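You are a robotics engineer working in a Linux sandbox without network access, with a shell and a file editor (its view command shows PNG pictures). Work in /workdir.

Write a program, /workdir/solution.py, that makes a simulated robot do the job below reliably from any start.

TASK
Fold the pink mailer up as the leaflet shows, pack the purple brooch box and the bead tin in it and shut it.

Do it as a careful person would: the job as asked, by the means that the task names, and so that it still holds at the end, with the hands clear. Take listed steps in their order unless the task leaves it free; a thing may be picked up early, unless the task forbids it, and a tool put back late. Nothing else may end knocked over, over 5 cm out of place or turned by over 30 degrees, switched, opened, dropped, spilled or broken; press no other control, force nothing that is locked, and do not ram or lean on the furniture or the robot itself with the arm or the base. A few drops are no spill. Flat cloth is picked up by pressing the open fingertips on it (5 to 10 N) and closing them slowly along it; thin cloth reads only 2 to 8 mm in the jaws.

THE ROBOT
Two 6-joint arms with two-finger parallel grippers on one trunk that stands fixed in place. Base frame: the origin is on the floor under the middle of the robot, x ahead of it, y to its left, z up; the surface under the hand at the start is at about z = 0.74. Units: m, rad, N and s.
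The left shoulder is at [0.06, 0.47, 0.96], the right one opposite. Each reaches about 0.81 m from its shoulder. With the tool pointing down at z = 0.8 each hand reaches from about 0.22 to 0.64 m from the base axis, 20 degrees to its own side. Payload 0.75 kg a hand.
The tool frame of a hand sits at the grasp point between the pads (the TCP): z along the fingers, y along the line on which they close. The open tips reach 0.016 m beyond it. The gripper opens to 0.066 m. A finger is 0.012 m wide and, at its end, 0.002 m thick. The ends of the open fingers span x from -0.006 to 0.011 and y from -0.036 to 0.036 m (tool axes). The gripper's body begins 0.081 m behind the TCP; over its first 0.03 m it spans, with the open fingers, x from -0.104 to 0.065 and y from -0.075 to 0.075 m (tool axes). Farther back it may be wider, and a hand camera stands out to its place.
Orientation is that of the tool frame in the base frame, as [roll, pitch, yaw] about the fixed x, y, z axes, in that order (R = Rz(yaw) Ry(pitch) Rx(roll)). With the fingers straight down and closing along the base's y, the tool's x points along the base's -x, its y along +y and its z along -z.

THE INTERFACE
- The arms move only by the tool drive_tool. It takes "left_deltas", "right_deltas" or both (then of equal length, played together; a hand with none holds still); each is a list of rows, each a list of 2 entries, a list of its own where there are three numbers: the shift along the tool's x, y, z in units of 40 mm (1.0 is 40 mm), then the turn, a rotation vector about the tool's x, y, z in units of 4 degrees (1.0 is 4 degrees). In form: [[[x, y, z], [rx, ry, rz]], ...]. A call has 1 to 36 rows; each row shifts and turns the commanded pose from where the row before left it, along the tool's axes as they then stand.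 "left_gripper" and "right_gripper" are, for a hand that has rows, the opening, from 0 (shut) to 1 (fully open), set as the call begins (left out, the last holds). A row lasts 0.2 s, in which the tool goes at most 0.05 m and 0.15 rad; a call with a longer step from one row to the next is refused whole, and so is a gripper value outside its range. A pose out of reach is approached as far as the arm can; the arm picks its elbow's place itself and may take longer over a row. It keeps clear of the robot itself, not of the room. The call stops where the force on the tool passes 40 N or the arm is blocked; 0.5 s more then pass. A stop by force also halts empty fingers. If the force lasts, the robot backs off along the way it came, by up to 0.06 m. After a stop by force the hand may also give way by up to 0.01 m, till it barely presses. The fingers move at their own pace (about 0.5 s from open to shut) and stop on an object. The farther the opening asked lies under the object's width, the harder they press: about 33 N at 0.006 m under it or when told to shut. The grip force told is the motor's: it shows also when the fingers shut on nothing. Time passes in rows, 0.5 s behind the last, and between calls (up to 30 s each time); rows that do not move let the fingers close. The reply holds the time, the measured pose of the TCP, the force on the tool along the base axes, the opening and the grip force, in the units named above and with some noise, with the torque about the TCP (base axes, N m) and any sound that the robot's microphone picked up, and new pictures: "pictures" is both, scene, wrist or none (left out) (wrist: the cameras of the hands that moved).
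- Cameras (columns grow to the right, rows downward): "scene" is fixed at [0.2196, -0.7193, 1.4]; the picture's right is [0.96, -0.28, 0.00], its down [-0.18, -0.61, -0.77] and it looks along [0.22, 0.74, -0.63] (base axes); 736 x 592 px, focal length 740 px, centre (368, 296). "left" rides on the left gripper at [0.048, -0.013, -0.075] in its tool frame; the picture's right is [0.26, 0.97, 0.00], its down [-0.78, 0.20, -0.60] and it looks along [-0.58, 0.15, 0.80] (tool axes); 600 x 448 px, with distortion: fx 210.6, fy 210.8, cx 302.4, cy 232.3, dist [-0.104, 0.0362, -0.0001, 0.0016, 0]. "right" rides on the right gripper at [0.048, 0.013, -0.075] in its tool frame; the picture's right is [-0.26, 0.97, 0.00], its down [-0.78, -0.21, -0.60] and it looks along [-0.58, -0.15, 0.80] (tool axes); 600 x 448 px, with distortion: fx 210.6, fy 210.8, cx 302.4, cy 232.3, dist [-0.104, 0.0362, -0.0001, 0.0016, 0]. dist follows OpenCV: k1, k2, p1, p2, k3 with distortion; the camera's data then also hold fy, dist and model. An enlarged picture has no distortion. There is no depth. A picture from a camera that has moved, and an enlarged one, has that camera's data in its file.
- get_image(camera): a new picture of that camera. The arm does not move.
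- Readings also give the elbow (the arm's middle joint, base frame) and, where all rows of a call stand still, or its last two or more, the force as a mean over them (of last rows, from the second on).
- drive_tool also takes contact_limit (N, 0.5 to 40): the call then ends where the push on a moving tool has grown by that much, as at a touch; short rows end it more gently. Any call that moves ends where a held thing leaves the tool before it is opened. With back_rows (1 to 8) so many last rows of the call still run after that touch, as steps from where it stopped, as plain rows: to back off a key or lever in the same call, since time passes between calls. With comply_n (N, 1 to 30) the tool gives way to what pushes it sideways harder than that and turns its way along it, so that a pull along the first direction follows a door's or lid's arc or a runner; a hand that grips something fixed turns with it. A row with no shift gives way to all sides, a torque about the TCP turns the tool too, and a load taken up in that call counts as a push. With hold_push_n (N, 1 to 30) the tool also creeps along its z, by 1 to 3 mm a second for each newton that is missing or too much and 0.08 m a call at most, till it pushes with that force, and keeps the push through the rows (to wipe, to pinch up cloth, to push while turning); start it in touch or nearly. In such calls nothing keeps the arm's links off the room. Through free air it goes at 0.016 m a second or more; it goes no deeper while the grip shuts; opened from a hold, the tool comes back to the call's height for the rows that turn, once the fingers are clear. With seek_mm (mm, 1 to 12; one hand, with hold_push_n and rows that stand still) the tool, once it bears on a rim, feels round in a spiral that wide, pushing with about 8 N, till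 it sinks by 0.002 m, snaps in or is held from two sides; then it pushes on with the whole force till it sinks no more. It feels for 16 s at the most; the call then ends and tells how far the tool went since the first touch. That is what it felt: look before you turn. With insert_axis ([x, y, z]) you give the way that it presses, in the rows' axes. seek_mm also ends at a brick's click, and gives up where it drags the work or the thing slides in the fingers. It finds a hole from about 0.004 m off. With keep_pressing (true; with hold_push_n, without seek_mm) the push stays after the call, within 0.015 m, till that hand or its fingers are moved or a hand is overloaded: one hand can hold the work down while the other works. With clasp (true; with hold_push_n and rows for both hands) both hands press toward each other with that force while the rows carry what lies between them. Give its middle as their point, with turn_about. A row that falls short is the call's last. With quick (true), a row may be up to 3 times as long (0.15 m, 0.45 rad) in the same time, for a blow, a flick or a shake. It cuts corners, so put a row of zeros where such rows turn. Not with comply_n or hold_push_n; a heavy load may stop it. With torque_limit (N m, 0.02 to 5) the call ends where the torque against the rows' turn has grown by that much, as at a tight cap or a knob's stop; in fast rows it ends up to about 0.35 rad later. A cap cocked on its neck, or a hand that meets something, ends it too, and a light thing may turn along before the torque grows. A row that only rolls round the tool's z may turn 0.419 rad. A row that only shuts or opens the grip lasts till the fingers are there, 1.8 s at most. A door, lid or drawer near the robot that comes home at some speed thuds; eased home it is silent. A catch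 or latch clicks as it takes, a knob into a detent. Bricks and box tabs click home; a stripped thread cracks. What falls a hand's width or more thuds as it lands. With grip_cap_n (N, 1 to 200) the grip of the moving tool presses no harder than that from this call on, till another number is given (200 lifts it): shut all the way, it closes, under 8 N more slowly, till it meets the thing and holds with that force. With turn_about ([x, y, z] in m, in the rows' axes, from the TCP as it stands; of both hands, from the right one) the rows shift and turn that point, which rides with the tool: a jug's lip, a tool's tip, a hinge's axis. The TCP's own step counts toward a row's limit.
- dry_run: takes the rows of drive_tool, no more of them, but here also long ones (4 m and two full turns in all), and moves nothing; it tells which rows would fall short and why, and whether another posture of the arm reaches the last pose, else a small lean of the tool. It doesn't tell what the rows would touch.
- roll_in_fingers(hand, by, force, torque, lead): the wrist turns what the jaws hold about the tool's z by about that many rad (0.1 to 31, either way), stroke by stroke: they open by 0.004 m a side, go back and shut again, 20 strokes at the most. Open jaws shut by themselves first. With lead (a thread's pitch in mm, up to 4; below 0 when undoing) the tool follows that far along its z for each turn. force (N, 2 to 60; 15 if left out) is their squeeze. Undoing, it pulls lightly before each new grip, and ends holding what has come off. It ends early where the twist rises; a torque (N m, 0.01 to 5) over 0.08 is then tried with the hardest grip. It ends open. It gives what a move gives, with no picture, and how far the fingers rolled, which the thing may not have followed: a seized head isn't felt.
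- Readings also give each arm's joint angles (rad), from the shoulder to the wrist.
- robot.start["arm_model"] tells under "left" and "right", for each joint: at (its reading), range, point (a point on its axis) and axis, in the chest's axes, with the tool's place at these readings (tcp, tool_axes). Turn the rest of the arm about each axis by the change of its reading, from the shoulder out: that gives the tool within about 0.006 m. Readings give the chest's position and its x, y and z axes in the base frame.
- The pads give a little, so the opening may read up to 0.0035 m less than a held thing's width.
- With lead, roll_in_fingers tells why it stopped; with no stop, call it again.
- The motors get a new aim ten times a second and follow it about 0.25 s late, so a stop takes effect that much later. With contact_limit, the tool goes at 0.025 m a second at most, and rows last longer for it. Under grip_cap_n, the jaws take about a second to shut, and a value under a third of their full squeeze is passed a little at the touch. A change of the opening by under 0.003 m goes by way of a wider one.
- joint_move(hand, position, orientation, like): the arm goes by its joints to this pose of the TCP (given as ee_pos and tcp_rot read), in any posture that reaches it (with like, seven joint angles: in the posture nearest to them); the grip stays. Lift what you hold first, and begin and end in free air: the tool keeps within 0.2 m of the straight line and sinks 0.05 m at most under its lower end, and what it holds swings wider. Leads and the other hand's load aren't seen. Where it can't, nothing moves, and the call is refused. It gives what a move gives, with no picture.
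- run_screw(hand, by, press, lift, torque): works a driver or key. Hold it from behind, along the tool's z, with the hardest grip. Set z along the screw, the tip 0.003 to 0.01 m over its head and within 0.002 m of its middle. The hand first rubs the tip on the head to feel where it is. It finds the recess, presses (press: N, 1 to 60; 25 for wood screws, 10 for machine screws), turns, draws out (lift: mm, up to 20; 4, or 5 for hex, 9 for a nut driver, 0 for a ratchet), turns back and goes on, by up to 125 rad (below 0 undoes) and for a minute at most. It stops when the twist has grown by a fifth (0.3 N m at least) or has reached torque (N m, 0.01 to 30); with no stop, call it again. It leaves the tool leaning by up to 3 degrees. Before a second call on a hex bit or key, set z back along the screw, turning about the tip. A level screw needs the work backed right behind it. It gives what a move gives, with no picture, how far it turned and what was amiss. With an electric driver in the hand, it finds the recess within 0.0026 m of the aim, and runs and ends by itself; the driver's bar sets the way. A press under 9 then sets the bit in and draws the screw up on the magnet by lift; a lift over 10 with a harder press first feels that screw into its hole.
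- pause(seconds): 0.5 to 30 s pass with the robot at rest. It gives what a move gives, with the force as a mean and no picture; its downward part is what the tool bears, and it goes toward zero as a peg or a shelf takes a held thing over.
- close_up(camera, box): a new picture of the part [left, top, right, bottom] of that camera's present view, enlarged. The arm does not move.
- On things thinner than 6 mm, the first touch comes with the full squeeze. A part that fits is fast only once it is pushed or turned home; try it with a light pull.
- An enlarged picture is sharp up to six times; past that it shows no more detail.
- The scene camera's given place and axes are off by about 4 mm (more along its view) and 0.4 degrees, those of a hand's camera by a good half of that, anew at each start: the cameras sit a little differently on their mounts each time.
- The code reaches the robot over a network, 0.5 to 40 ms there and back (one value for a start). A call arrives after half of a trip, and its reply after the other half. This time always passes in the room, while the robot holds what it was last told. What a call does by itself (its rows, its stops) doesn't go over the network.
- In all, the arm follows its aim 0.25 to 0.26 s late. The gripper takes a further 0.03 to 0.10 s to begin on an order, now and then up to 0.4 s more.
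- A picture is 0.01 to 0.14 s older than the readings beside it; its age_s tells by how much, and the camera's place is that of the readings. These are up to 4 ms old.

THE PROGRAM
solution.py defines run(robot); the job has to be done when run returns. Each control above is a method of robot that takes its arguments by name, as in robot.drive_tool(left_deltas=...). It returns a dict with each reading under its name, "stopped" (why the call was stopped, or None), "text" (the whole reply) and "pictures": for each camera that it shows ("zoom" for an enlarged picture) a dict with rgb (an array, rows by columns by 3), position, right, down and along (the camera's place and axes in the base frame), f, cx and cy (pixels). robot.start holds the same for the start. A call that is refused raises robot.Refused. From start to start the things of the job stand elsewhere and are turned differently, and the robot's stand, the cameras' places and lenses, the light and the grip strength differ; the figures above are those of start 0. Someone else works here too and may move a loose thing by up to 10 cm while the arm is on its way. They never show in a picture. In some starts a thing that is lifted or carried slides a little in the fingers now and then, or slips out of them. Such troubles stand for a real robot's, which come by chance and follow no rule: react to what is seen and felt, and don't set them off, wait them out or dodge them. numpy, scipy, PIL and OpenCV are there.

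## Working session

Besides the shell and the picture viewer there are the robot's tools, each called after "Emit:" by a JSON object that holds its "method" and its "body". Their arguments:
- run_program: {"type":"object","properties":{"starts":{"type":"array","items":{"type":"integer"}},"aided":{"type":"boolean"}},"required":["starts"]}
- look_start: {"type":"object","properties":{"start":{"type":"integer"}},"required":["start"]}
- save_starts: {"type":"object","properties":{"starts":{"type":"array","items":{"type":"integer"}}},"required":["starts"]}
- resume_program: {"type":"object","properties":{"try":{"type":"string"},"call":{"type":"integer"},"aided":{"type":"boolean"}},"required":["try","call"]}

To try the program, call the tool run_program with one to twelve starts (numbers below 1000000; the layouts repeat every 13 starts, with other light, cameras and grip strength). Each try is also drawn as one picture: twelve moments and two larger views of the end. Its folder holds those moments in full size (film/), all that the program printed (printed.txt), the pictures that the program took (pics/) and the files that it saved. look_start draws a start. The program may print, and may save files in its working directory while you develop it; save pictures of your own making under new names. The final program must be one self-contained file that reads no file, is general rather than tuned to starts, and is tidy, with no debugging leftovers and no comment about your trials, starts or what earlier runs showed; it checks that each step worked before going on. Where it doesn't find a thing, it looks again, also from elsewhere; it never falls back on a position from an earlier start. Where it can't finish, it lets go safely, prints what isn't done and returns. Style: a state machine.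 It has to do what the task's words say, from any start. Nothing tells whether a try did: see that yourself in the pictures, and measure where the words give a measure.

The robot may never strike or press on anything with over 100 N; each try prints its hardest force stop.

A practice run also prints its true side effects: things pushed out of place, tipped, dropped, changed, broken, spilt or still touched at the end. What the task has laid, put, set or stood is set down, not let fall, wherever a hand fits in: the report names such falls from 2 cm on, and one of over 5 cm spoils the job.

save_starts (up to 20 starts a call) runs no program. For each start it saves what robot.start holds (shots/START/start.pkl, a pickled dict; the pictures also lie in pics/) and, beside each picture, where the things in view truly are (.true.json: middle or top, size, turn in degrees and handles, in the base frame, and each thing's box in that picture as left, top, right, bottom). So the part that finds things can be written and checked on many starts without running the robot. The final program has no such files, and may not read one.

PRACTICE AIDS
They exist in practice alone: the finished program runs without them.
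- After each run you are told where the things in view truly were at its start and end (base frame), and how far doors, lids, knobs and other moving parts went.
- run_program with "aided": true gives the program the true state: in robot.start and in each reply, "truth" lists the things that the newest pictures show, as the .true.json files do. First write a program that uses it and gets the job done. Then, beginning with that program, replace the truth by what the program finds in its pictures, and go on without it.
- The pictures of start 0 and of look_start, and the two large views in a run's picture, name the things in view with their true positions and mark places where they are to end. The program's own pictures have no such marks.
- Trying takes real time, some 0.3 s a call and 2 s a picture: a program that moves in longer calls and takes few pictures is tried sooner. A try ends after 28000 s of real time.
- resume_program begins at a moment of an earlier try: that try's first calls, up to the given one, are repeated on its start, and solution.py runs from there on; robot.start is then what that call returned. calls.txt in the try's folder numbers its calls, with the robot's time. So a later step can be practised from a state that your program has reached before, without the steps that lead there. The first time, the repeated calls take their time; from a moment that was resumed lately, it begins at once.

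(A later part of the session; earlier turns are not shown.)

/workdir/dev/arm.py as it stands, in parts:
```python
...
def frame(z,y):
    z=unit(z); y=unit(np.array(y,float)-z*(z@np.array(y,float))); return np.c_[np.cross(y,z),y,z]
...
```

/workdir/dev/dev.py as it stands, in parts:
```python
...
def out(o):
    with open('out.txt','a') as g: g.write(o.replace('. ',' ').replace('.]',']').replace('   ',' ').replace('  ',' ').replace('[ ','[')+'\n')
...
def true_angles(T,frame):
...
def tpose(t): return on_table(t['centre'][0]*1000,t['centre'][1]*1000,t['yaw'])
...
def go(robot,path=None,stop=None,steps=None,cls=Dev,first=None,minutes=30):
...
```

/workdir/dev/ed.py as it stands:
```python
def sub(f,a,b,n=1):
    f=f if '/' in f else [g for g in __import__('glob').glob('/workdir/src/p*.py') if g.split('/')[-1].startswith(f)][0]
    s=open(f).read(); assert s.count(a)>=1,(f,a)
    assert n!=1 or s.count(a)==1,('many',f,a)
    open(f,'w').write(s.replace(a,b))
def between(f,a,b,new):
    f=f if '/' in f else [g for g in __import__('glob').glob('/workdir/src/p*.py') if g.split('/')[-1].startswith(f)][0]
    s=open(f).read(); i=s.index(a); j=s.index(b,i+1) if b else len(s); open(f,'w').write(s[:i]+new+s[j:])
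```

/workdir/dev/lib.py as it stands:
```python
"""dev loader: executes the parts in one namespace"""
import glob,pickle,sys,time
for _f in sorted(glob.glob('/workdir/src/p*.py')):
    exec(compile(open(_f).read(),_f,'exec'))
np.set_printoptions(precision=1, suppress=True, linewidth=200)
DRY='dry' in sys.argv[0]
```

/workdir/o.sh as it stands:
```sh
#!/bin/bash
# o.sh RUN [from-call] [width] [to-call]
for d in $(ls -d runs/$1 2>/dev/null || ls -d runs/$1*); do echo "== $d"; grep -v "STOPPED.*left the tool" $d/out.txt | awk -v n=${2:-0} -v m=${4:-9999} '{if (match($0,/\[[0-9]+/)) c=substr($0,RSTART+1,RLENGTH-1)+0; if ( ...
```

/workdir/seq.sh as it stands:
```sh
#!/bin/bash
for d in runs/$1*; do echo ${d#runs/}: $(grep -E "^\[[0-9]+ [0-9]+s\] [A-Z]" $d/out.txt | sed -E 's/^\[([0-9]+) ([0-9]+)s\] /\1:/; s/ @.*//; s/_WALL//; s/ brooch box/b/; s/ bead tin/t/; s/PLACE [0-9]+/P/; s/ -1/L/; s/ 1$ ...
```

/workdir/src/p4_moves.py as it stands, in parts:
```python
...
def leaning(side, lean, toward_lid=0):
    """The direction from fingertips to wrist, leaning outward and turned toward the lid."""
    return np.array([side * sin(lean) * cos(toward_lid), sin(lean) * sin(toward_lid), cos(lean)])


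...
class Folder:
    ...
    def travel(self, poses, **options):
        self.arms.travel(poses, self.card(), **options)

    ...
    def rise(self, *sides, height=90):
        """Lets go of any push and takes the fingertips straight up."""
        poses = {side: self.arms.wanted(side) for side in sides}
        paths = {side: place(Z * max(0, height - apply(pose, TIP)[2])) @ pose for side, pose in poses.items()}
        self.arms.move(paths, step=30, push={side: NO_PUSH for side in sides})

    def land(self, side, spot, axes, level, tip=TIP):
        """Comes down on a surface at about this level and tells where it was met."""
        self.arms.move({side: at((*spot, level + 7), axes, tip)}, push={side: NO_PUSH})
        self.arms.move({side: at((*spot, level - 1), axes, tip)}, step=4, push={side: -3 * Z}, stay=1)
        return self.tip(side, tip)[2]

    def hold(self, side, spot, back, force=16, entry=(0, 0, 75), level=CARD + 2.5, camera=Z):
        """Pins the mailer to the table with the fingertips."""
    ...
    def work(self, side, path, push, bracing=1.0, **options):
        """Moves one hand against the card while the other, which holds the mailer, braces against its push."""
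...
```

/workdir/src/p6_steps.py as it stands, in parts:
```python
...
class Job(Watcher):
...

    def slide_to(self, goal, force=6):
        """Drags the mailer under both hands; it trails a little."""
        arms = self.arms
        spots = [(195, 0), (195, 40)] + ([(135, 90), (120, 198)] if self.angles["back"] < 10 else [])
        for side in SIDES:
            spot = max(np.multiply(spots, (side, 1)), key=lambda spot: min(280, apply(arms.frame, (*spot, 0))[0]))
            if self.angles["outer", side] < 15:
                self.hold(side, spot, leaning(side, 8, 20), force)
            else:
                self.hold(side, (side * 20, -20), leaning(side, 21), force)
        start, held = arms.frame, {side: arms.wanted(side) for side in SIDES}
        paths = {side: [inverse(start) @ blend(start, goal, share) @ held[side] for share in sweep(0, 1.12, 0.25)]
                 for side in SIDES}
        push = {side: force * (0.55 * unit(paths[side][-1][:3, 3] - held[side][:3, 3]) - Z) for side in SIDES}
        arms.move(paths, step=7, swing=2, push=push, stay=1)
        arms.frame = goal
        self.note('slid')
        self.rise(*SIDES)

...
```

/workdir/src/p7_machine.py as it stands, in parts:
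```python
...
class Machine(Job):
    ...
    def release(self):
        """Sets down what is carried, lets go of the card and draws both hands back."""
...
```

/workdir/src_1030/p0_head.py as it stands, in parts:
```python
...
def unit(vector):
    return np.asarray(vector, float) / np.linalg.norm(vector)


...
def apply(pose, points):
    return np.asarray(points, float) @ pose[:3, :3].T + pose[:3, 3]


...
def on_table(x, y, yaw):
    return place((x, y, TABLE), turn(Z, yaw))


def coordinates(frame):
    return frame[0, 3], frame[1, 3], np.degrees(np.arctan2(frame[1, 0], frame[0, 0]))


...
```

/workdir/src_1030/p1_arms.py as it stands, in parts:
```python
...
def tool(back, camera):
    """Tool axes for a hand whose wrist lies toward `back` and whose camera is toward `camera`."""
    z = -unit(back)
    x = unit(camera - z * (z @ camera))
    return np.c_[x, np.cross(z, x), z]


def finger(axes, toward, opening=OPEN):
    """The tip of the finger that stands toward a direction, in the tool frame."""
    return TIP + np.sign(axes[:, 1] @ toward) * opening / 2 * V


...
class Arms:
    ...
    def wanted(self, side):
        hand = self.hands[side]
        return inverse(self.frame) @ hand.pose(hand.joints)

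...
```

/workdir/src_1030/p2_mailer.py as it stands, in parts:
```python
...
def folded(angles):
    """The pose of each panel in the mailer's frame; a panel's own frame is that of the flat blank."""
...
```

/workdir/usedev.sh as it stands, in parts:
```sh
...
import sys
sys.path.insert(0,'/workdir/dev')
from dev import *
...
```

```bash
cd /workdir; ./seq.sh 079; for s in 8 15; do ./o.sh 079_start$s 80 200 | grep -v "look\|^\[" | grep -v under | head -24; done; ./o.sh 079_start0 85 200 345
```

```text
079_start0: 0:SURVEY 40:CLEARb 56:CLEARt 72:PLACE (305, 25, -88) 90:BACK 146:FRONT_CREASE 169:PLACE (423, 0, -90) 187:FRONT 221:EARSL 247:EARSR 273:FLAP_CREASEL 296:FLAPL 318:SIDEL 364:FLAP_CREASER 387:FLAPR 409:SIDER 451:PLACE (376, -3, -92) 464:WINGS 479:WINGL 501:WINGR 523:TUCK 544:PACKb 563:PACKt 582:SHUT 625:DONE [625 1077s] DONE
079_start15: 0:SURVEY 40:CLEARb 56:CLEARt 72:PLACE (305, 25, -88) 90:BACK 126:BACK 162:BACK 198:BACK 234:BACK halted
079_start16: 0:SURVEY 40:CLEARb 56:CLEARt 72:PLACE (305, 25, -88) 90:BACK 116:BACK 171:PLACE (305, 25, -88) 189:PLACE (305, 25, -88) 207:PLACE (305, 25, -88) 225:FRONT_CREASE 241:PLACE (423, 0, -90) 259:PLACE (423, 0, -90) 277:PLACE (423, 0, -90) 295:FRONT_CREASE 318:PLACE (423, 0, -90) 336:PLACE (423, 0, -90) 354:PLACE (423, 0, -90) 372:FRONT 393:PLACE (423, 0, -90) 411:PLACE (423, 0, -90) 429:PLACE (423, 0, -90) 447:FRONT 481:EARSL 507:EARSR 533:FLAP_CREASEL 556:FLAPL 578:SIDEL 627:FLAP_CREASER 650:FLAPR 672:SIDER 714:PLACE (376, -3, -92) 727:WINGS 742:WINGL 764:WINGR 786:TUCK 807:PACKb 826:PACKt 845:SHUT 885:DONE [885 1526s] DONE
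079_start8: 0:SURVEY 40:CLEARb 56:CLEARt 72:PLACE (305, 25, -88) 90:PLACE (305, 25, -88) 108:BACK 133:BACK 168:BACK 203:BACK 240:PLACE (305, 25, -88) 258:BACK halted
== runs/079_start8
 [81 144s] slid dM[-20 14 -0] |l [-184 -10 1] e[-1.9 -2.7 -1 ] w0 |r [211 -5 0] e[2.9 -1.8 -3 ] w0
 [99 175s] slid dM[-2 5 1] |l [-195 -3 1] e[-2 -1.1 -1.7] w0 |r [198 -3 3] e[0.7 -1.1 -0.2] w0
 [116 205s] edge 1.3 dM[-0 -0 1] |l [-106 196 4] e[-4.8 0.8 0.6] w66 |r [-15 -27 4] e[-1 -0.8 -0.2] w0
!! Trying to raise the back wall: stopped in row 3 (right hand): the force on the tool passed its limit at 40 N (the readings are from after the stop); the commanded pose is now the measured one.
 [141 243s] edge -0.1 dM[1 -0 1] |l [-104 195 4] e[-3.1 -0.1 0.6] w66 |r [-13 -27 4] e[0.7 -0.8 -0.5] w0
 [144 247s] arc 45.2 dM[0 -1 1] |l [-79 134 83] e[22.7 -38.7 -9 ] w66 |r [-14 -26 4] e[0.4 -0.3 -0.3] w0
!! Trying to raise the back wall: the card is not between the jaws.
 [176 306s] edge 0.1 dM[1 -1 0] |l [-106 195 4] e[-4.2 -0.3 0.8] w66 |r [-12 -25 4] e[2 1 -0.4] w0
 [179 310s] arc 44.6 dM[-0 -1 1] |l [-79 135 82] e[22.8 -37.8 -9 ] w66 |r [-13 -25 4] e[0.9 1.3 -0.3] w0
!! Trying to raise the back wall: the card is not between the jaws.
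 [211 369s] edge -0.1 dM[1 -1 0] |l [-105 195 4] e[-3.8 -0.3 0.8] w66 |r [-14 -24 4] e[-0.4 2.2 -0.6] w0
 [214 372s] arc 19.7 dM[1 -2 1] bw=12 l=39 llw=7 |l [-97 153 87] e[4.5 -19.1 -4.8] w66 |r [-14 -25 4] e[-0 1.4 -0.2] w0
!! Trying to raise the back wall: stopped in row 1 (right hand): the force on the tool passed its limit at 40 N (the readings are from after the stop); the commanded pose is now the measured one.
 [249 433s] slid dM[1 -3 1] |l [-195 45 1] e[-0.3 1.7 -1.3] w0 |r [197 -3 3] e[1.8 -2 -0.4] w0
halted
== runs/079_start15
 [81 139s] slid dM[1 5 -1] |l [-201 -8 3] e[-2.9 -1.9 -0.1] w0 |r [192 3 3] e[0.2 2 -0 ] w0
 [98 168s] edge -0.6 dM[1 -1 0] |l [-105 195 6] e[-3.4 -0.7 0.6] w66 |r [-13 -27 4] e[1.5 -0.5 -0.2] w0
 [101 172s] arc 45.5 dM[1 -1 0] |l [-76 134 84] e[25.1 -37.4 -9.1] w66 |r [-12 -27 4] e[1.6 -0.7 -0.3] w0
!! Trying to raise the back wall: the card is not between the jaws.
 [134 232s] edge -3.3 dM[1 -1 1] llw=20 |l [-103 192 6] e[-1.3 -2.8 0.5] w66 |r [-12 -25 4] e[1.6 1.2 -0.2] w0
 [137 236s] arc 19.8 dM[1 -1 1] bw=18 l=18 llw=62 |l [-94 154 87] e[7.7 -17.2 -7.3] w66 |r [-12 -25 4] e[1.6 1.1 -0.2] w0
!! Trying to raise the back wall: the card is not between the jaws.
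 [170 295s] edge -4.7 dM[1 -1 1] llw=24 |l [-101 192 6] e[0.1 -3.8 0.5] w66 |r [-12 -26 4] e[2.3 -0.1 -0.3] w0
 [173 298s] arc 21.9 dM[1 -1 1] bw=18 l=19 llw=63 |l [-93 152 87] e[8.9 -19.4 -6.9] w66 |r [-12 -26 4] e[1.8 0.2 -0.2] w0
!! Trying to raise the back wall: the card is not between the jaws.
 [206 358s] edge -5.1 dM[1 -1 0] llw=25 |l [-101 191 6] e[-0.1 -4.3 0.4] w66 |r [-12 -26 4] e[1.6 0.5 -0.4] w0
 [209 362s] arc 23.1 dM[1 -2 0] bw=18 l=19 llw=66 |l [-92 151 88] e[10 -20.6 -5.8] w66 |r [-12 -26 4] e[1.6 0.3 -0.5] w0
!! Trying to raise the back wall: the card is not between the jaws.
halted
== runs/079_start0
 [90 154s] look [313 32 -89] q95 err[-0.1 0.7 0.5]
[90 154s] BACK_WALL @17:38
 [98 172s] edge -0.0 dM[-0 -0 0] rwt=0 |l [-104 195 6] e[-3.1 0 0.6] w66 |r [-13 -27 2] e[0.7 -0.5 -0.3] w0
 [101 176s] arc 8.9 dM[-0 -1 0] bw=10 l=30 llw=16 rwt=-0 |l [-105 163 90] e[-2.9 -8.1 -3.8] w66 |r [-14 -27 2] e[0.4 -1.1 -0.4] w0
 [110 193s] under dM[-0 -1 0] l=9 llw=5 rwt=-0 |l [-104 200 28] e[-1.6 2 -1.2] w66 |r [-13 -27 2] e[1.3 -1.1 -0.3] w0
 [113 198s] gripped dM[-0 -1 0] bw=33 l=20 llw=19 |l [-111 154 105] e[-7.4 5.7 -1.8] w2 |r [-13 -27 2] e[1.4 -1.2 -0.2] w0
 [118 204s] free dM[1 -1 0] bw=85 l=17 llw=5 |l [-111 47 141] e[-6.1 13.7 6.7] w2 |r [-16 -25 13] e[-2.1 0.5 1 ] w0
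 [121 210s] over dM[11 -2 -4] bw=136 l=6 liw=0 llw=-11 riw=-0 rwt=0 |l [-102 -38 95] e[1.6 -4 -0.1] w4 |r [205 -42 102] e[-0.6 -0.6 0.1] w0
 [124 215s] top dM[11 -2 -4] bw=141 l=6 liw=0 llw=-11 |l [-102 -46 85] e[1.4 -0.9 4.1] w4 |r [33 27 26] e[2.9 11.6 4.8] w0
 [132 223s] top dM[13 -10 -6] bw=152 l=-11 lbe=-40 liw=-0 llw=-10 rbe=-40 |l [-102 -51 83] e[2.2 -5.8 1.8] w2 |r [36 14 20] e[6 -1.5 -1.5] w0
 [146 245s] look [408 -6 -85] q92 err[0 0.7 0.1] bw=74 rbe=-17
[146 245s] FRONT_CREASE @20:14
 [154 269s] tipped dM[-1 -15 0] tilt43 fw=43 l=-2 riw=-0 rwt=-0 |r [46 -81 4] e[1.4 1.3 -0 ] w0
 [169 293s] look [408 -6 -85] q91 err[-0.2 1.1 0 ] fw=23
[169 293s] PLACE (423, 0, -90) @21:23
 [178 313s] slid dM[2 1 1] liw=0 riw=0 rwt=-0 |l [-192 4 3] e[3.2 -0.1 0.3] w0 |r [188 -7 2] e[-6.5 -6.8 -0.4] w0
 [187 325s] look [423 -3 -89] q86 err[-0.6 1.3 0.5]
[187 325s] FRONT_WALL @22:12
 [195 343s] under dM[-2 1 1] riw=0 rwt=-0 |l [38 -84 19] e[1.9 -1.2 -1.1] w66 |r [86 14 5] e[0.2 0.4 -0.1] w0
 [197 346s] 60 dM[-2 2 1] tilt1 fw=55 riw=0 rwt=-0 |l [36 -61 56] e[0.1 -3.4 -5.8] w66 |r [86 14 5] e[0.2 0.4 -0 ] w0
 [199 348s] 110 dM[-2 2 1] fw=115 riw=0 rwt=-0 |l [35 -13 62] e[-1 3.1 -0.9] w66 |r [86 14 5] e[0.4 0.4 0.1] w0
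 [201 350s] top dM[-2 2 1] fw=141 rfe=-11 riw=0 rwt=-0 |l [35 5 48] e[-0.8 -1.1 2.7] w66 |r [86 15 4] e[0.3 0.6 -0.3] w0
 [209 358s] top dM[-2 2 1] fw=146 lfe=-26 rfe=-26 riw=0 rwt=-0 |l [35 8 45] e[-1.2 1.4 -0.1] w66 |r [86 15 5] e[0.4 0.5 -0.1] w0
 [221 374s] look [424 -2 -89] q95 err[-1 1.2 -0.4] fw=86 lfe=-12 rfe=-13
[221 374s] EARS -1 @23:31
 [228 395s] top dM[-1 1 -0] bw=83 lbe=142 liw=0 lwt=-0 rwt=-0 |l [-64 34 15] e[0.7 -1.2 -1.8] w0 |r [23 -32 3] e[2.6 0.2 0.1] w0
 [235 413s] top dM[-1 0 -0] bw=82 fw=80 lbe=82 lfe=140 liw=0 lwt=-0 rwt=-0 |l [-66 -30 21] e[-1.7 2.1 -1.2] w0 |r [23 -32 3] e[2.8 0.3 0 ] w0
 [247 433s] look [420 -6 -89] q94 err[-0.9 0.7 -0.5] fw=80 bw=81 lbe=81 lfe=78
[247 433s] EARS 1 @24:57
 [254 455s] top dM[0 2 -1] bw=85 rbe=139 riw=0 rwt=-0 |l [-21 -33 2] e[-0.8 -1 -0.7] w0 |r [68 35 17] e[3.4 1 -0.2] w0
 [261 473s] top dM[-1 1 -1] rbe=81 rfe=138 riw=0 rwt=-0 |l [-21 -33 2] e[-1 -1.1 -0.7] w0 |r [66 -32 22] e[1.9 3.2 0.3] w0
 [273 493s] look [418 -3 -89] q91 err[-0.4 1.2 -0.4] rbe=79 rfe=81
[273 493s] FLAP_CREASE -1 @26:25
 [281 516s] tipped dM[-12 1 -0] tilt29 liw=0 low=29 |l [-141 -19 3] e[1.8 0.8 -0.6] w0
 [296 538s] look [417 -3 -89] q85 err[-0.5 1.3 -0.2] low=11
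[296 538s] FLAP -1 @27:32
 [304 559s] under dM[-1 0 -0] liw=0 rwt=-0 |l [-185 -4 29] e[0.4 0.4 -1.2] w66 |r [24 -8 2] e[-0.3 -1.6 -1.1] w0
 [306 564s] up dM[-1 0 -0] low=84 lwt=6 |l [-81 -4 134] e[0 -0.3 -1.7] w66 |r [24 -8 2] e[-0.2 -1.7 -1.2] w0
 [318 580s] look [416 -3 -90] q87 err[-0.1 1.1 -0.2] low=44
[318 580s] SIDE_WALL -1 @28:33
 [325 601s] over dM[-0 1 -0] lbe=101 lfe=99 liw=10 low=92 lwt=46 rwt=-0 |l [-88 -2 65] e[2.2 2.7 3 ] w33 |r [23 -7 1] e[-0.7 -1.4 -0.2] w0
 [329 607s] 110 dM[1 1 -0] lbe=94 lfe=96 liw=44 low=90 lwt=67 |l [-87 -4 65] e[3.2 0.7 2.7] w33 |r [-53 -8 51] e[-4.6 -3.3 1.3] w0
 [331 608s] 135 dM[1 3 -0] lbe=92 lfe=93 liw=77 low=90 lwt=61 |l [-91 -4 61] e[0.3 0.7 0.4] w33 |r [-66 -5 36] e[-2.6 -0.1 2.2] w0
 [333 610s] 172 dM[-5 22 9] liw=103 low=89 lwt=58 |l [-94 -1 61] e[-2.1 3.8 0.4] w33 |r [-82 2 31] e[1.8 6.5 2.8] w0
 [336 614s] low dM[-4 16 7] liw=114 low=90 lwt=60 |l [-93 -4 60] e[-1.1 1.2 -0.7] w33 |r [-88 5 17] e[0.9 9.5 5.1] w0
 [339 617s] pinned dM[3 9 7] liw=119 low=90 lwt=60 |l [-87 -10 59] e[4.5 -5.3 -0.9] w33 |r [-86 -2 2] e[2.1 2.8 -1.3] w0
```

```bash
cd /workdir; ls runs/079_start15/s*.jpg runs/079_start8/s*.jpg | tr '\n' ' '; ./o.sh 079_start15 90 180 165; ./o.sh 079_start8 108 180 205 | grep -v "^!!"; ./o.sh 079_start16 90 180 300;  awk '$1>=96 && $1<=101' runs/079_start15/log.txt; awk '$1>=114 && $1<=118' runs/079_start8/log.txt
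```

```text
runs/079_start15/s081.jpg runs/079_start15/s098.jpg runs/079_start15/s101.jpg runs/079_start15/s110.jpg runs/079_start15/s134.jpg runs/079_start15/s137.jpg runs/079_start15/s146.jpg runs/079_start15/s170.jpg runs/079_start15/s173.jpg runs/079_start15/s182.jpg runs/079_start15/s206.jpg runs/079_start15/s209.jpg runs/079_start15/s218.jpg runs/079_start8/s081.jpg runs/079_start8/s099.jpg runs/079_start8/s116.jpg runs/079_start8/s141.jpg runs/079_start8/s144.jpg runs/079_start8/s152.jpg runs/079_start8/s176.jpg runs/079_start8/s179.jpg runs/079_start8/s187.jpg runs/079_start8/s211.jpg runs/079_start8/s214.jpg runs/079_start8/s222.jpg runs/079_start8/s249.jpg == runs/079_start15
 [90 150s] look [310 24 -89] q94 err[0.1 -0.3 0.2]
[90 150s] BACK_WALL @17:28
 [98 168s] edge -0.6 dM[1 -1 0] |l [-105 195 6] e[-3.4 -0.7 0.6] w66 |r [-13 -27 4] e[1.5 -0.5 -0.2] w0
 [101 172s] arc 45.5 dM[1 -1 0] |l [-76 134 84] e[25.1 -37.4 -9.1] w66 |r [-12 -27 4] e[1.6 -0.7 -0.3] w0
 [110 190s] under dM[2 -1 0] |l [-114 203 26] e[-11.8 4.7 -3.7] w66 |r [-12 -27 4] e[1.8 -0.6 -0.6] w0
!! Trying to raise the back wall: the card is not between the jaws.
 [126 213s] look [309 23 -90] q93 err[-0 -0.5 0.6] llw=27
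[126 213s] BACK_WALL @19:07
 [134 232s] edge -3.3 dM[1 -1 1] llw=20 |l [-103 192 6] e[-1.3 -2.8 0.5] w66 |r [-12 -25 4] e[1.6 1.2 -0.2] w0
 [137 236s] arc 19.8 dM[1 -1 1] bw=18 l=18 llw=62 |l [-94 154 87] e[7.7 -17.2 -7.3] w66 |r [-12 -25 4] e[1.6 1.1 -0.2] w0
 [146 253s] under dM[1 -1 1] llw=32 |l [-102 197 28] e[0.4 -0.5 -1.5] w66 |r [-12 -25 4] e[1.8 0.9 -0.2] w0
!! Trying to raise the back wall: the card is not between the jaws.
 [162 276s] look [309 23 -89] q93 err[0.2 -0.2 0.5] llw=32
[162 276s] BACK_WALL @20:39
== runs/079_start8
 [108 187s] look [309 28 -88] q96 err[0.6 -0.2 0.5]
[108 187s] BACK_WALL @18:28
 [116 205s] edge 1.3 dM[-0 -0 1] |l [-106 196 4] e[-4.8 0.8 0.6] w66 |r [-15 -27 4] e[-1 -0.8 -0.2] w0
[118] STOPPED stopped in row 3 (right hand): the force on the tool passed its limit at 40 N (the reading
 [133 226s] look [307 29 -87] q96 err[0.4 -0.3 0.5]
[133 226s] BACK_WALL @19:20
 [141 243s] edge -0.1 dM[1 -0 1] |l [-104 195 4] e[-3.1 -0.1 0.6] w66 |r [-13 -27 4] e[0.7 -0.8 -0.5] w0
 [144 247s] arc 45.2 dM[0 -1 1] |l [-79 134 83] e[22.7 -38.7 -9 ] w66 |r [-14 -26 4] e[0.4 -0.3 -0.3] w0
 [152 264s] under dM[2 -1 -0] |l [-114 204 24] e[-11.7 5.7 -3.1] w66 |r [-12 -26 4] e[2 -0.1 -0.7] w0
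 [168 288s] look [307 27 -88] q95 err[0.8 0.1 0.4]
[168 288s] BACK_WALL @20:53
 [176 306s] edge 0.1 dM[1 -1 0] |l [-106 195 4] e[-4.2 -0.3 0.8] w66 |r [-12 -25 4] e[2 1 -0.4] w0
 [179 310s] arc 44.6 dM[-0 -1 1] |l [-79 135 82] e[22.8 -37.8 -9 ] w66 |r [-13 -25 4] e[0.9 1.3 -0.3] w0
 [187 327s] under dM[2 -2 -1] |l [-115 205 25] e[-12.6 6.9 -2.8] w66 |r [-11 -25 4] e[2.8 1.3 -0.7] w0
 [203 351s] look [306 26 -89] q95 err[0.5 0.2 0.3]
[203 351s] BACK_WALL @22:30
== runs/079_start16
 [90 150s] look [303 33 -87] q93 err[-1 0.5 0.2]
[90 150s] BACK_WALL @17:31
 [98 169s] edge -2.7 dM[-0 0 0] |l [-105 192 3] e[-3.7 -3 0.3] w66 |r [-12 -27 5] e[1.9 -0.7 -0.3] w0
[101] STOPPED stopped in row 6 (right hand): the force on the tool passed its limit at 40 N (the reading
!! Trying to raise the back wall: stopped in row 6 (right hand): the force on the tool passed its limit at 40 N (the readings are from after the stop); the commanded pose is now th
 [116 192s] look [303 33 -87] q92 err[-0.9 0.4 0.1]
[116 192s] BACK_WALL @18:33
 [124 210s] edge -3.4 dM[0 0 0] |l [-104 192 3] e[-2.9 -3.4 0.6] w66 |r [-13 -28 5] e[1.1 -1.7 -0.3] w0
 [127 213s] arc 11.6 dM[0 0 0] bw=14 l=28 llw=10 |l [-103 163 85] e[-1 -10.6 -5.7] w66 |r [-13 -28 5] e[1 -1.8 -0.2] w0
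 [135 230s] under dM[0 0 0] l=10 |l [-106 201 27] e[-4 2.6 0 ] w66 |r [-13 -28 5] e[1.5 -2.2 -0.3] w0
 [138 235s] gripped dM[1 0 0] bw=32 l=23 llw=19 |l [-110 154 106] e[-6.2 5.6 -0.6] w3 |r [-12 -28 5] e[1.6 -2.2 -0.2] w0
 [143 242s] free dM[3 -5 -1] bw=76 l=33 llw=7 |l [-108 41 139] e[-3.3 7.4 4.7] w5 |r [-15 -26 12] e[-1.4 0.2 -0.4] w0
 [146 247s] over dM[11 -6 -4] bw=114 l=40 liw=-0 llw=-11 |l [-103 -42 94] e[1 -7.5 -1.5] w8 |r [206 -39 102] e[-0.1 1.6 -0.3] w0
 [149 252s] top dM[12 -4 -6] bw=139 l=11 liw=-0 llw=-11 |l [-104 -52 83] e[0.2 -7 1.8] w5 |r [34 29 26] e[4.2 13 4.9] w0
 [157 260s] top dM[14 -13 -10] bw=150 l=-7 lbe=-34 liw=-0 llw=-8 rbe=-34 |l [-104 -54 81] e[0 -9.3 -0 ] w4 |r [38 14 21] e[7.8 -1.9 -0.5] w0
 [171 283s] look [411 -7 -84] q93 err[-0.6 1.4 -0.2] bw=70 l=11 rbe=-12
[171 283s] PLACE (305, 25, -88) @21:08
 [180 306s] slid dM[4 29 -2] l=7 |l [-205 -18 -1] e[-5.3 -7 -3.2] w0 |r [191 -16 3] e[0.7 -1.4 1 ] w0
 [189 317s] look [334 21 -91] q95 err[-1 0.4 0.3]
[189 317s] PLACE (305, 25, -88) @22:04
 [198 338s] slid dM[-1 10 -2] riw=0 |l [-199 -11 -1] e[-3.7 -6.6 -3.4] w0 |r [195 -5 3] e[0.9 -2.6 0.3] w0
 [207 349s] look [314 25 -91] q92 err[-0.8 0 0.5]
[207 349s] PLACE (305, 25, -88) @22:54
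 [216 368s] slid dM[-2 9 -1] riw=0 |l [-198 -11 -1] e[-2.8 -8.2 -3.7] w0 |r [195 3 3] e[0.1 2.8 -0 ] w0
 [225 379s] look [313 26 -90] q91 err[-1.1 0.8 0.2]
[225 379s] FRONT_CREASE @23:42
 [226]>> right hand out of reach, approached as far as the arm can: row 24 (row 24: the arm would meet the robot's body; short by 0.025 m and 0.035 rad)
!! Trying to bend the front wall off the table: a pose is out of reach.
 [241 407s] look [313 26 -90] q93 err[-0.9 0.8 0.2]
[241 407s] PLACE (423, 0, -90) @24:17
 [250 430s] slid dM[-5 -40 11] bw=68 liw=0 riw=0 |l [-193 18 -1] e[-1.4 4.6 -3.6] w0 |r [197 15 2] e[-1.3 1.6 -0.6] w0
 [259 441s] look [378 3 -77] q88 err[-0.4 0.4 0.2] bw=79 lbe=6(-10!)
[259 441s] PLACE (423, 0, -90) @25:08
 [268 462s] slid dM[2 -43 13] lbe=-10 |l [-199 17 -0] e[-4.5 5.8 -3.3] w0 |r [197 -1 2] e[1.6 -0.8 0 ] w0
 [277 473s] look [379 -4 -77] q88 err[-0.3 1.2 -0.2] lbe=4(-10!)
[277 473s] PLACE (423, 0, -90) @25:55
 [286 494s] slid dM[6 -42 14] lbe=-10 |l [-202 16 2] e[-6.2 5.3 -2 ] w0 |r [199 2 2] e[4.7 1.5 -0.1] w0
 [295 505s] look [380 -7 -77] q89 err[-1 0.7 0.6]
[295 505s] FRONT_CREASE @26:45
96 166s l p[511 138 25] F[-3 2 4] q[ 31 54 62 16 62 -43] w65.8 | r p[281 29 19] F[ 5 10 20] q[ 62 43 88 23 30 131] w0.0
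97 167s l p[511 138 20] F[ 5 -2 11] q[ 31 54 62 16 62 -43] w65.1 | r p[281 29 19] F[ 3 7 20] q[ 62 43 88 23 30 131] w0.0
98 168s l p[502 137 21] F[26 -7 -1] q[ 32 53 64 16 61 -43] w65.7 | r p[281 29 19] F[-7 -3 18] q[ 62 43 88 23 30 131] w0.0
100 171s l p[495 138 64] F[24 -4 -4] q[ 32 48 65 15 66 -41] w65.7 | r p[280 29 19] F[-5 -3 20] q[ 62 43 88 22 30 132] w0.0
101 172s l p[444 109 99] F[ 14 -11 -4] q[ 38 42 70 16 68 -39] w65.6 | r p[280 29 19] F[-7 -7 19] q[ 62 43 88 22 29 132] w0.0
114 202s l p[513 134 38] F[ 3 -2 3] q[ 30 49 70 23 54 -45] w65.4 | r p[293 25 20] F[ 2 5 23] q[ 60 44 87 27 32 134] w0.0
115 204s l p[512 135 29] F[-10 6 10] q[ 30 50 70 23 53 -46] w65.2 | r p[293 25 20] F[ 3 5 23] q[ 60 44 87 27 32 134] w0.0
116 205s l p[508 136 29] F[24 -4 -2] q[ 30 50 71 23 53 -46] w66.2 | r p[293 25 20] F[-7 -6 21] q[ 60 44 87 27 32 134] w0.0
118 207s l p[504 135 35] F[-6 3 4] q[ 31 49 71 22 54 -45] w65.6 | r p[293 25 20] F[-3 -4 0] q[ 60 44 87 26 32 134] w0.4
```

```bash
cd /workdir/dev; cat > e4.py <<'E'
from dev import *
class E4(Dev):
    notes=False
    def truth(s):
        rb=s.arms.robot; rb.get_image(camera='scene'); m=rb.T.get('pink mailer'); A=true_angles(rb.T,s.arms.frame)
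        return (s.D@tpose(m) if m else None),A
    def trial(s,far,N,outl,lean,step,down):
        arms=s.arms
        if far: edge,way,cam,top=np.array([-110,227.9,0]),unit((-0.318,0.948,0)),None,9
        else: edge,way,top=np.array([-139.5,198,0]),-U,15
        axes=tool(way*sin(outl)+leaning(LEFT,lean,-18),-np.cross(way,Z)) if far else tool(way*sin(outl)+Z,-V)
        tip=finger(axes,way)
        def on_arc(a,o=0):
            P=folded({"back":a})["back"] if far else folded({("wing",LEFT):a})["wing",LEFT]
            return at(apply(P,edge+o*way+level*Z),axes,tip)
        pose=at(edge+7*way+25*Z,axes,tip)
        if gap(pose,arms.wanted(LEFT))[1]>25: s.travel({LEFT:pose},grip={LEFT:OPEN})
        level=s.land(LEFT,(edge+7*way)[:2],axes,1.5,tip)-0.3
        s.work(LEFT,on_arc(0,-1),-min(N+1,9)*way-down*Z,bracing=0.4,step=2,stay=2)
        e0=s.tip(LEFT,tip)-edge
        s.work(LEFT,on_arc(top),-N*way,bracing=0.4,step=step,stay=5)
        e1=s.tip(LEFT,tip)-edge; F,A=s.truth(); t=np.cross(way,Z)
        lift=(A.get('bw',np.nan)*2.9+A.get('l',0)*1.8+A.get('llw',0)*.4) if far else A.get('llw',np.nan)*.93
        out(f"T far={far} N={N} out={outl} lean={lean} step={step} down={down} | lift={lift:.0f} edge r{e0@way:.1f} t{e0@t:.1f} z{e0[2]-level:.1f} top r{e1@way:.1f} t{e1@t:.1f} z{e1[2]-level:.1f} "+' '.join(f'{k}={A[k]:.0f}' for k in('bw','l','llw') if k in A))
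        s.work(LEFT,on_arc(top,12),NO_PUSH)
        if F is not None:
            held=arms.frame@arms.wanted(RIGHT); x,y,a=coordinates(F); arms.frame=on_table(x,y,a)
    def raise_back(s):
        FAR=[(N,o,l,st,d) for N,o,l,st,d in [(7,8,14,9,5.5),(5,8,14,9,4),(10,8,14,9,5.5),(7,8,5,9,5.5),(7,0,5,9,5.5),(7,14,14,9,5.5),(7,8,14,25,5.5),(7,8,14,9,2.5),(7,8,14,9,9),(5,2,4,9,4),(10,2,4,25,5.5),(7,-4,4,9,5.5),(7,8,14,9,5.5),(7,2,0,25,5.5)]]
        SIDE=[(8,13,0,9,5.5),(11,13,0,9,5.5),(8,3,0,9,5.5),(8,24,0,9,5.5),(8,13,0,20,9),(11,3,0,20,5.5)]
        for far,L in(1,FAR),(0,SIDE):
            held=False
            for p in L:
                try:
                    if not held:
                        s.hold(RIGHT,(-14,-26),leaning(RIGHT,24),17,entry=(0,0,25)) if far else s.hold(RIGHT,(60,198),leaning(RIGHT,35)); held=True
                    s.trial(far,*p)
                except Trouble as t:
                    out(f'T far={far} {p} trouble {str(t)[:60]}')
                    if 'reach' not in str(t) and 'joint' not in str(t): s.release(); held=False
            s.rise(*SIDES,height=60)
        raise KeyboardInterrupt
E
cat > ../solution.py <<'E'
import sys
sys.path.insert(0,'/workdir/dev')
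from e4 import *
def run(robot):
    go(robot,cls=E4,minutes=14)
E
python - <<'E'
import sys; sys.path.insert(0,'/workdir/dev')
from ed import *
sub('p6','def slide_to(self, goal, force=6):','def slide_to(self, goal, force=9):')
E
python -c "import e4"
```

```text
(no output)
```

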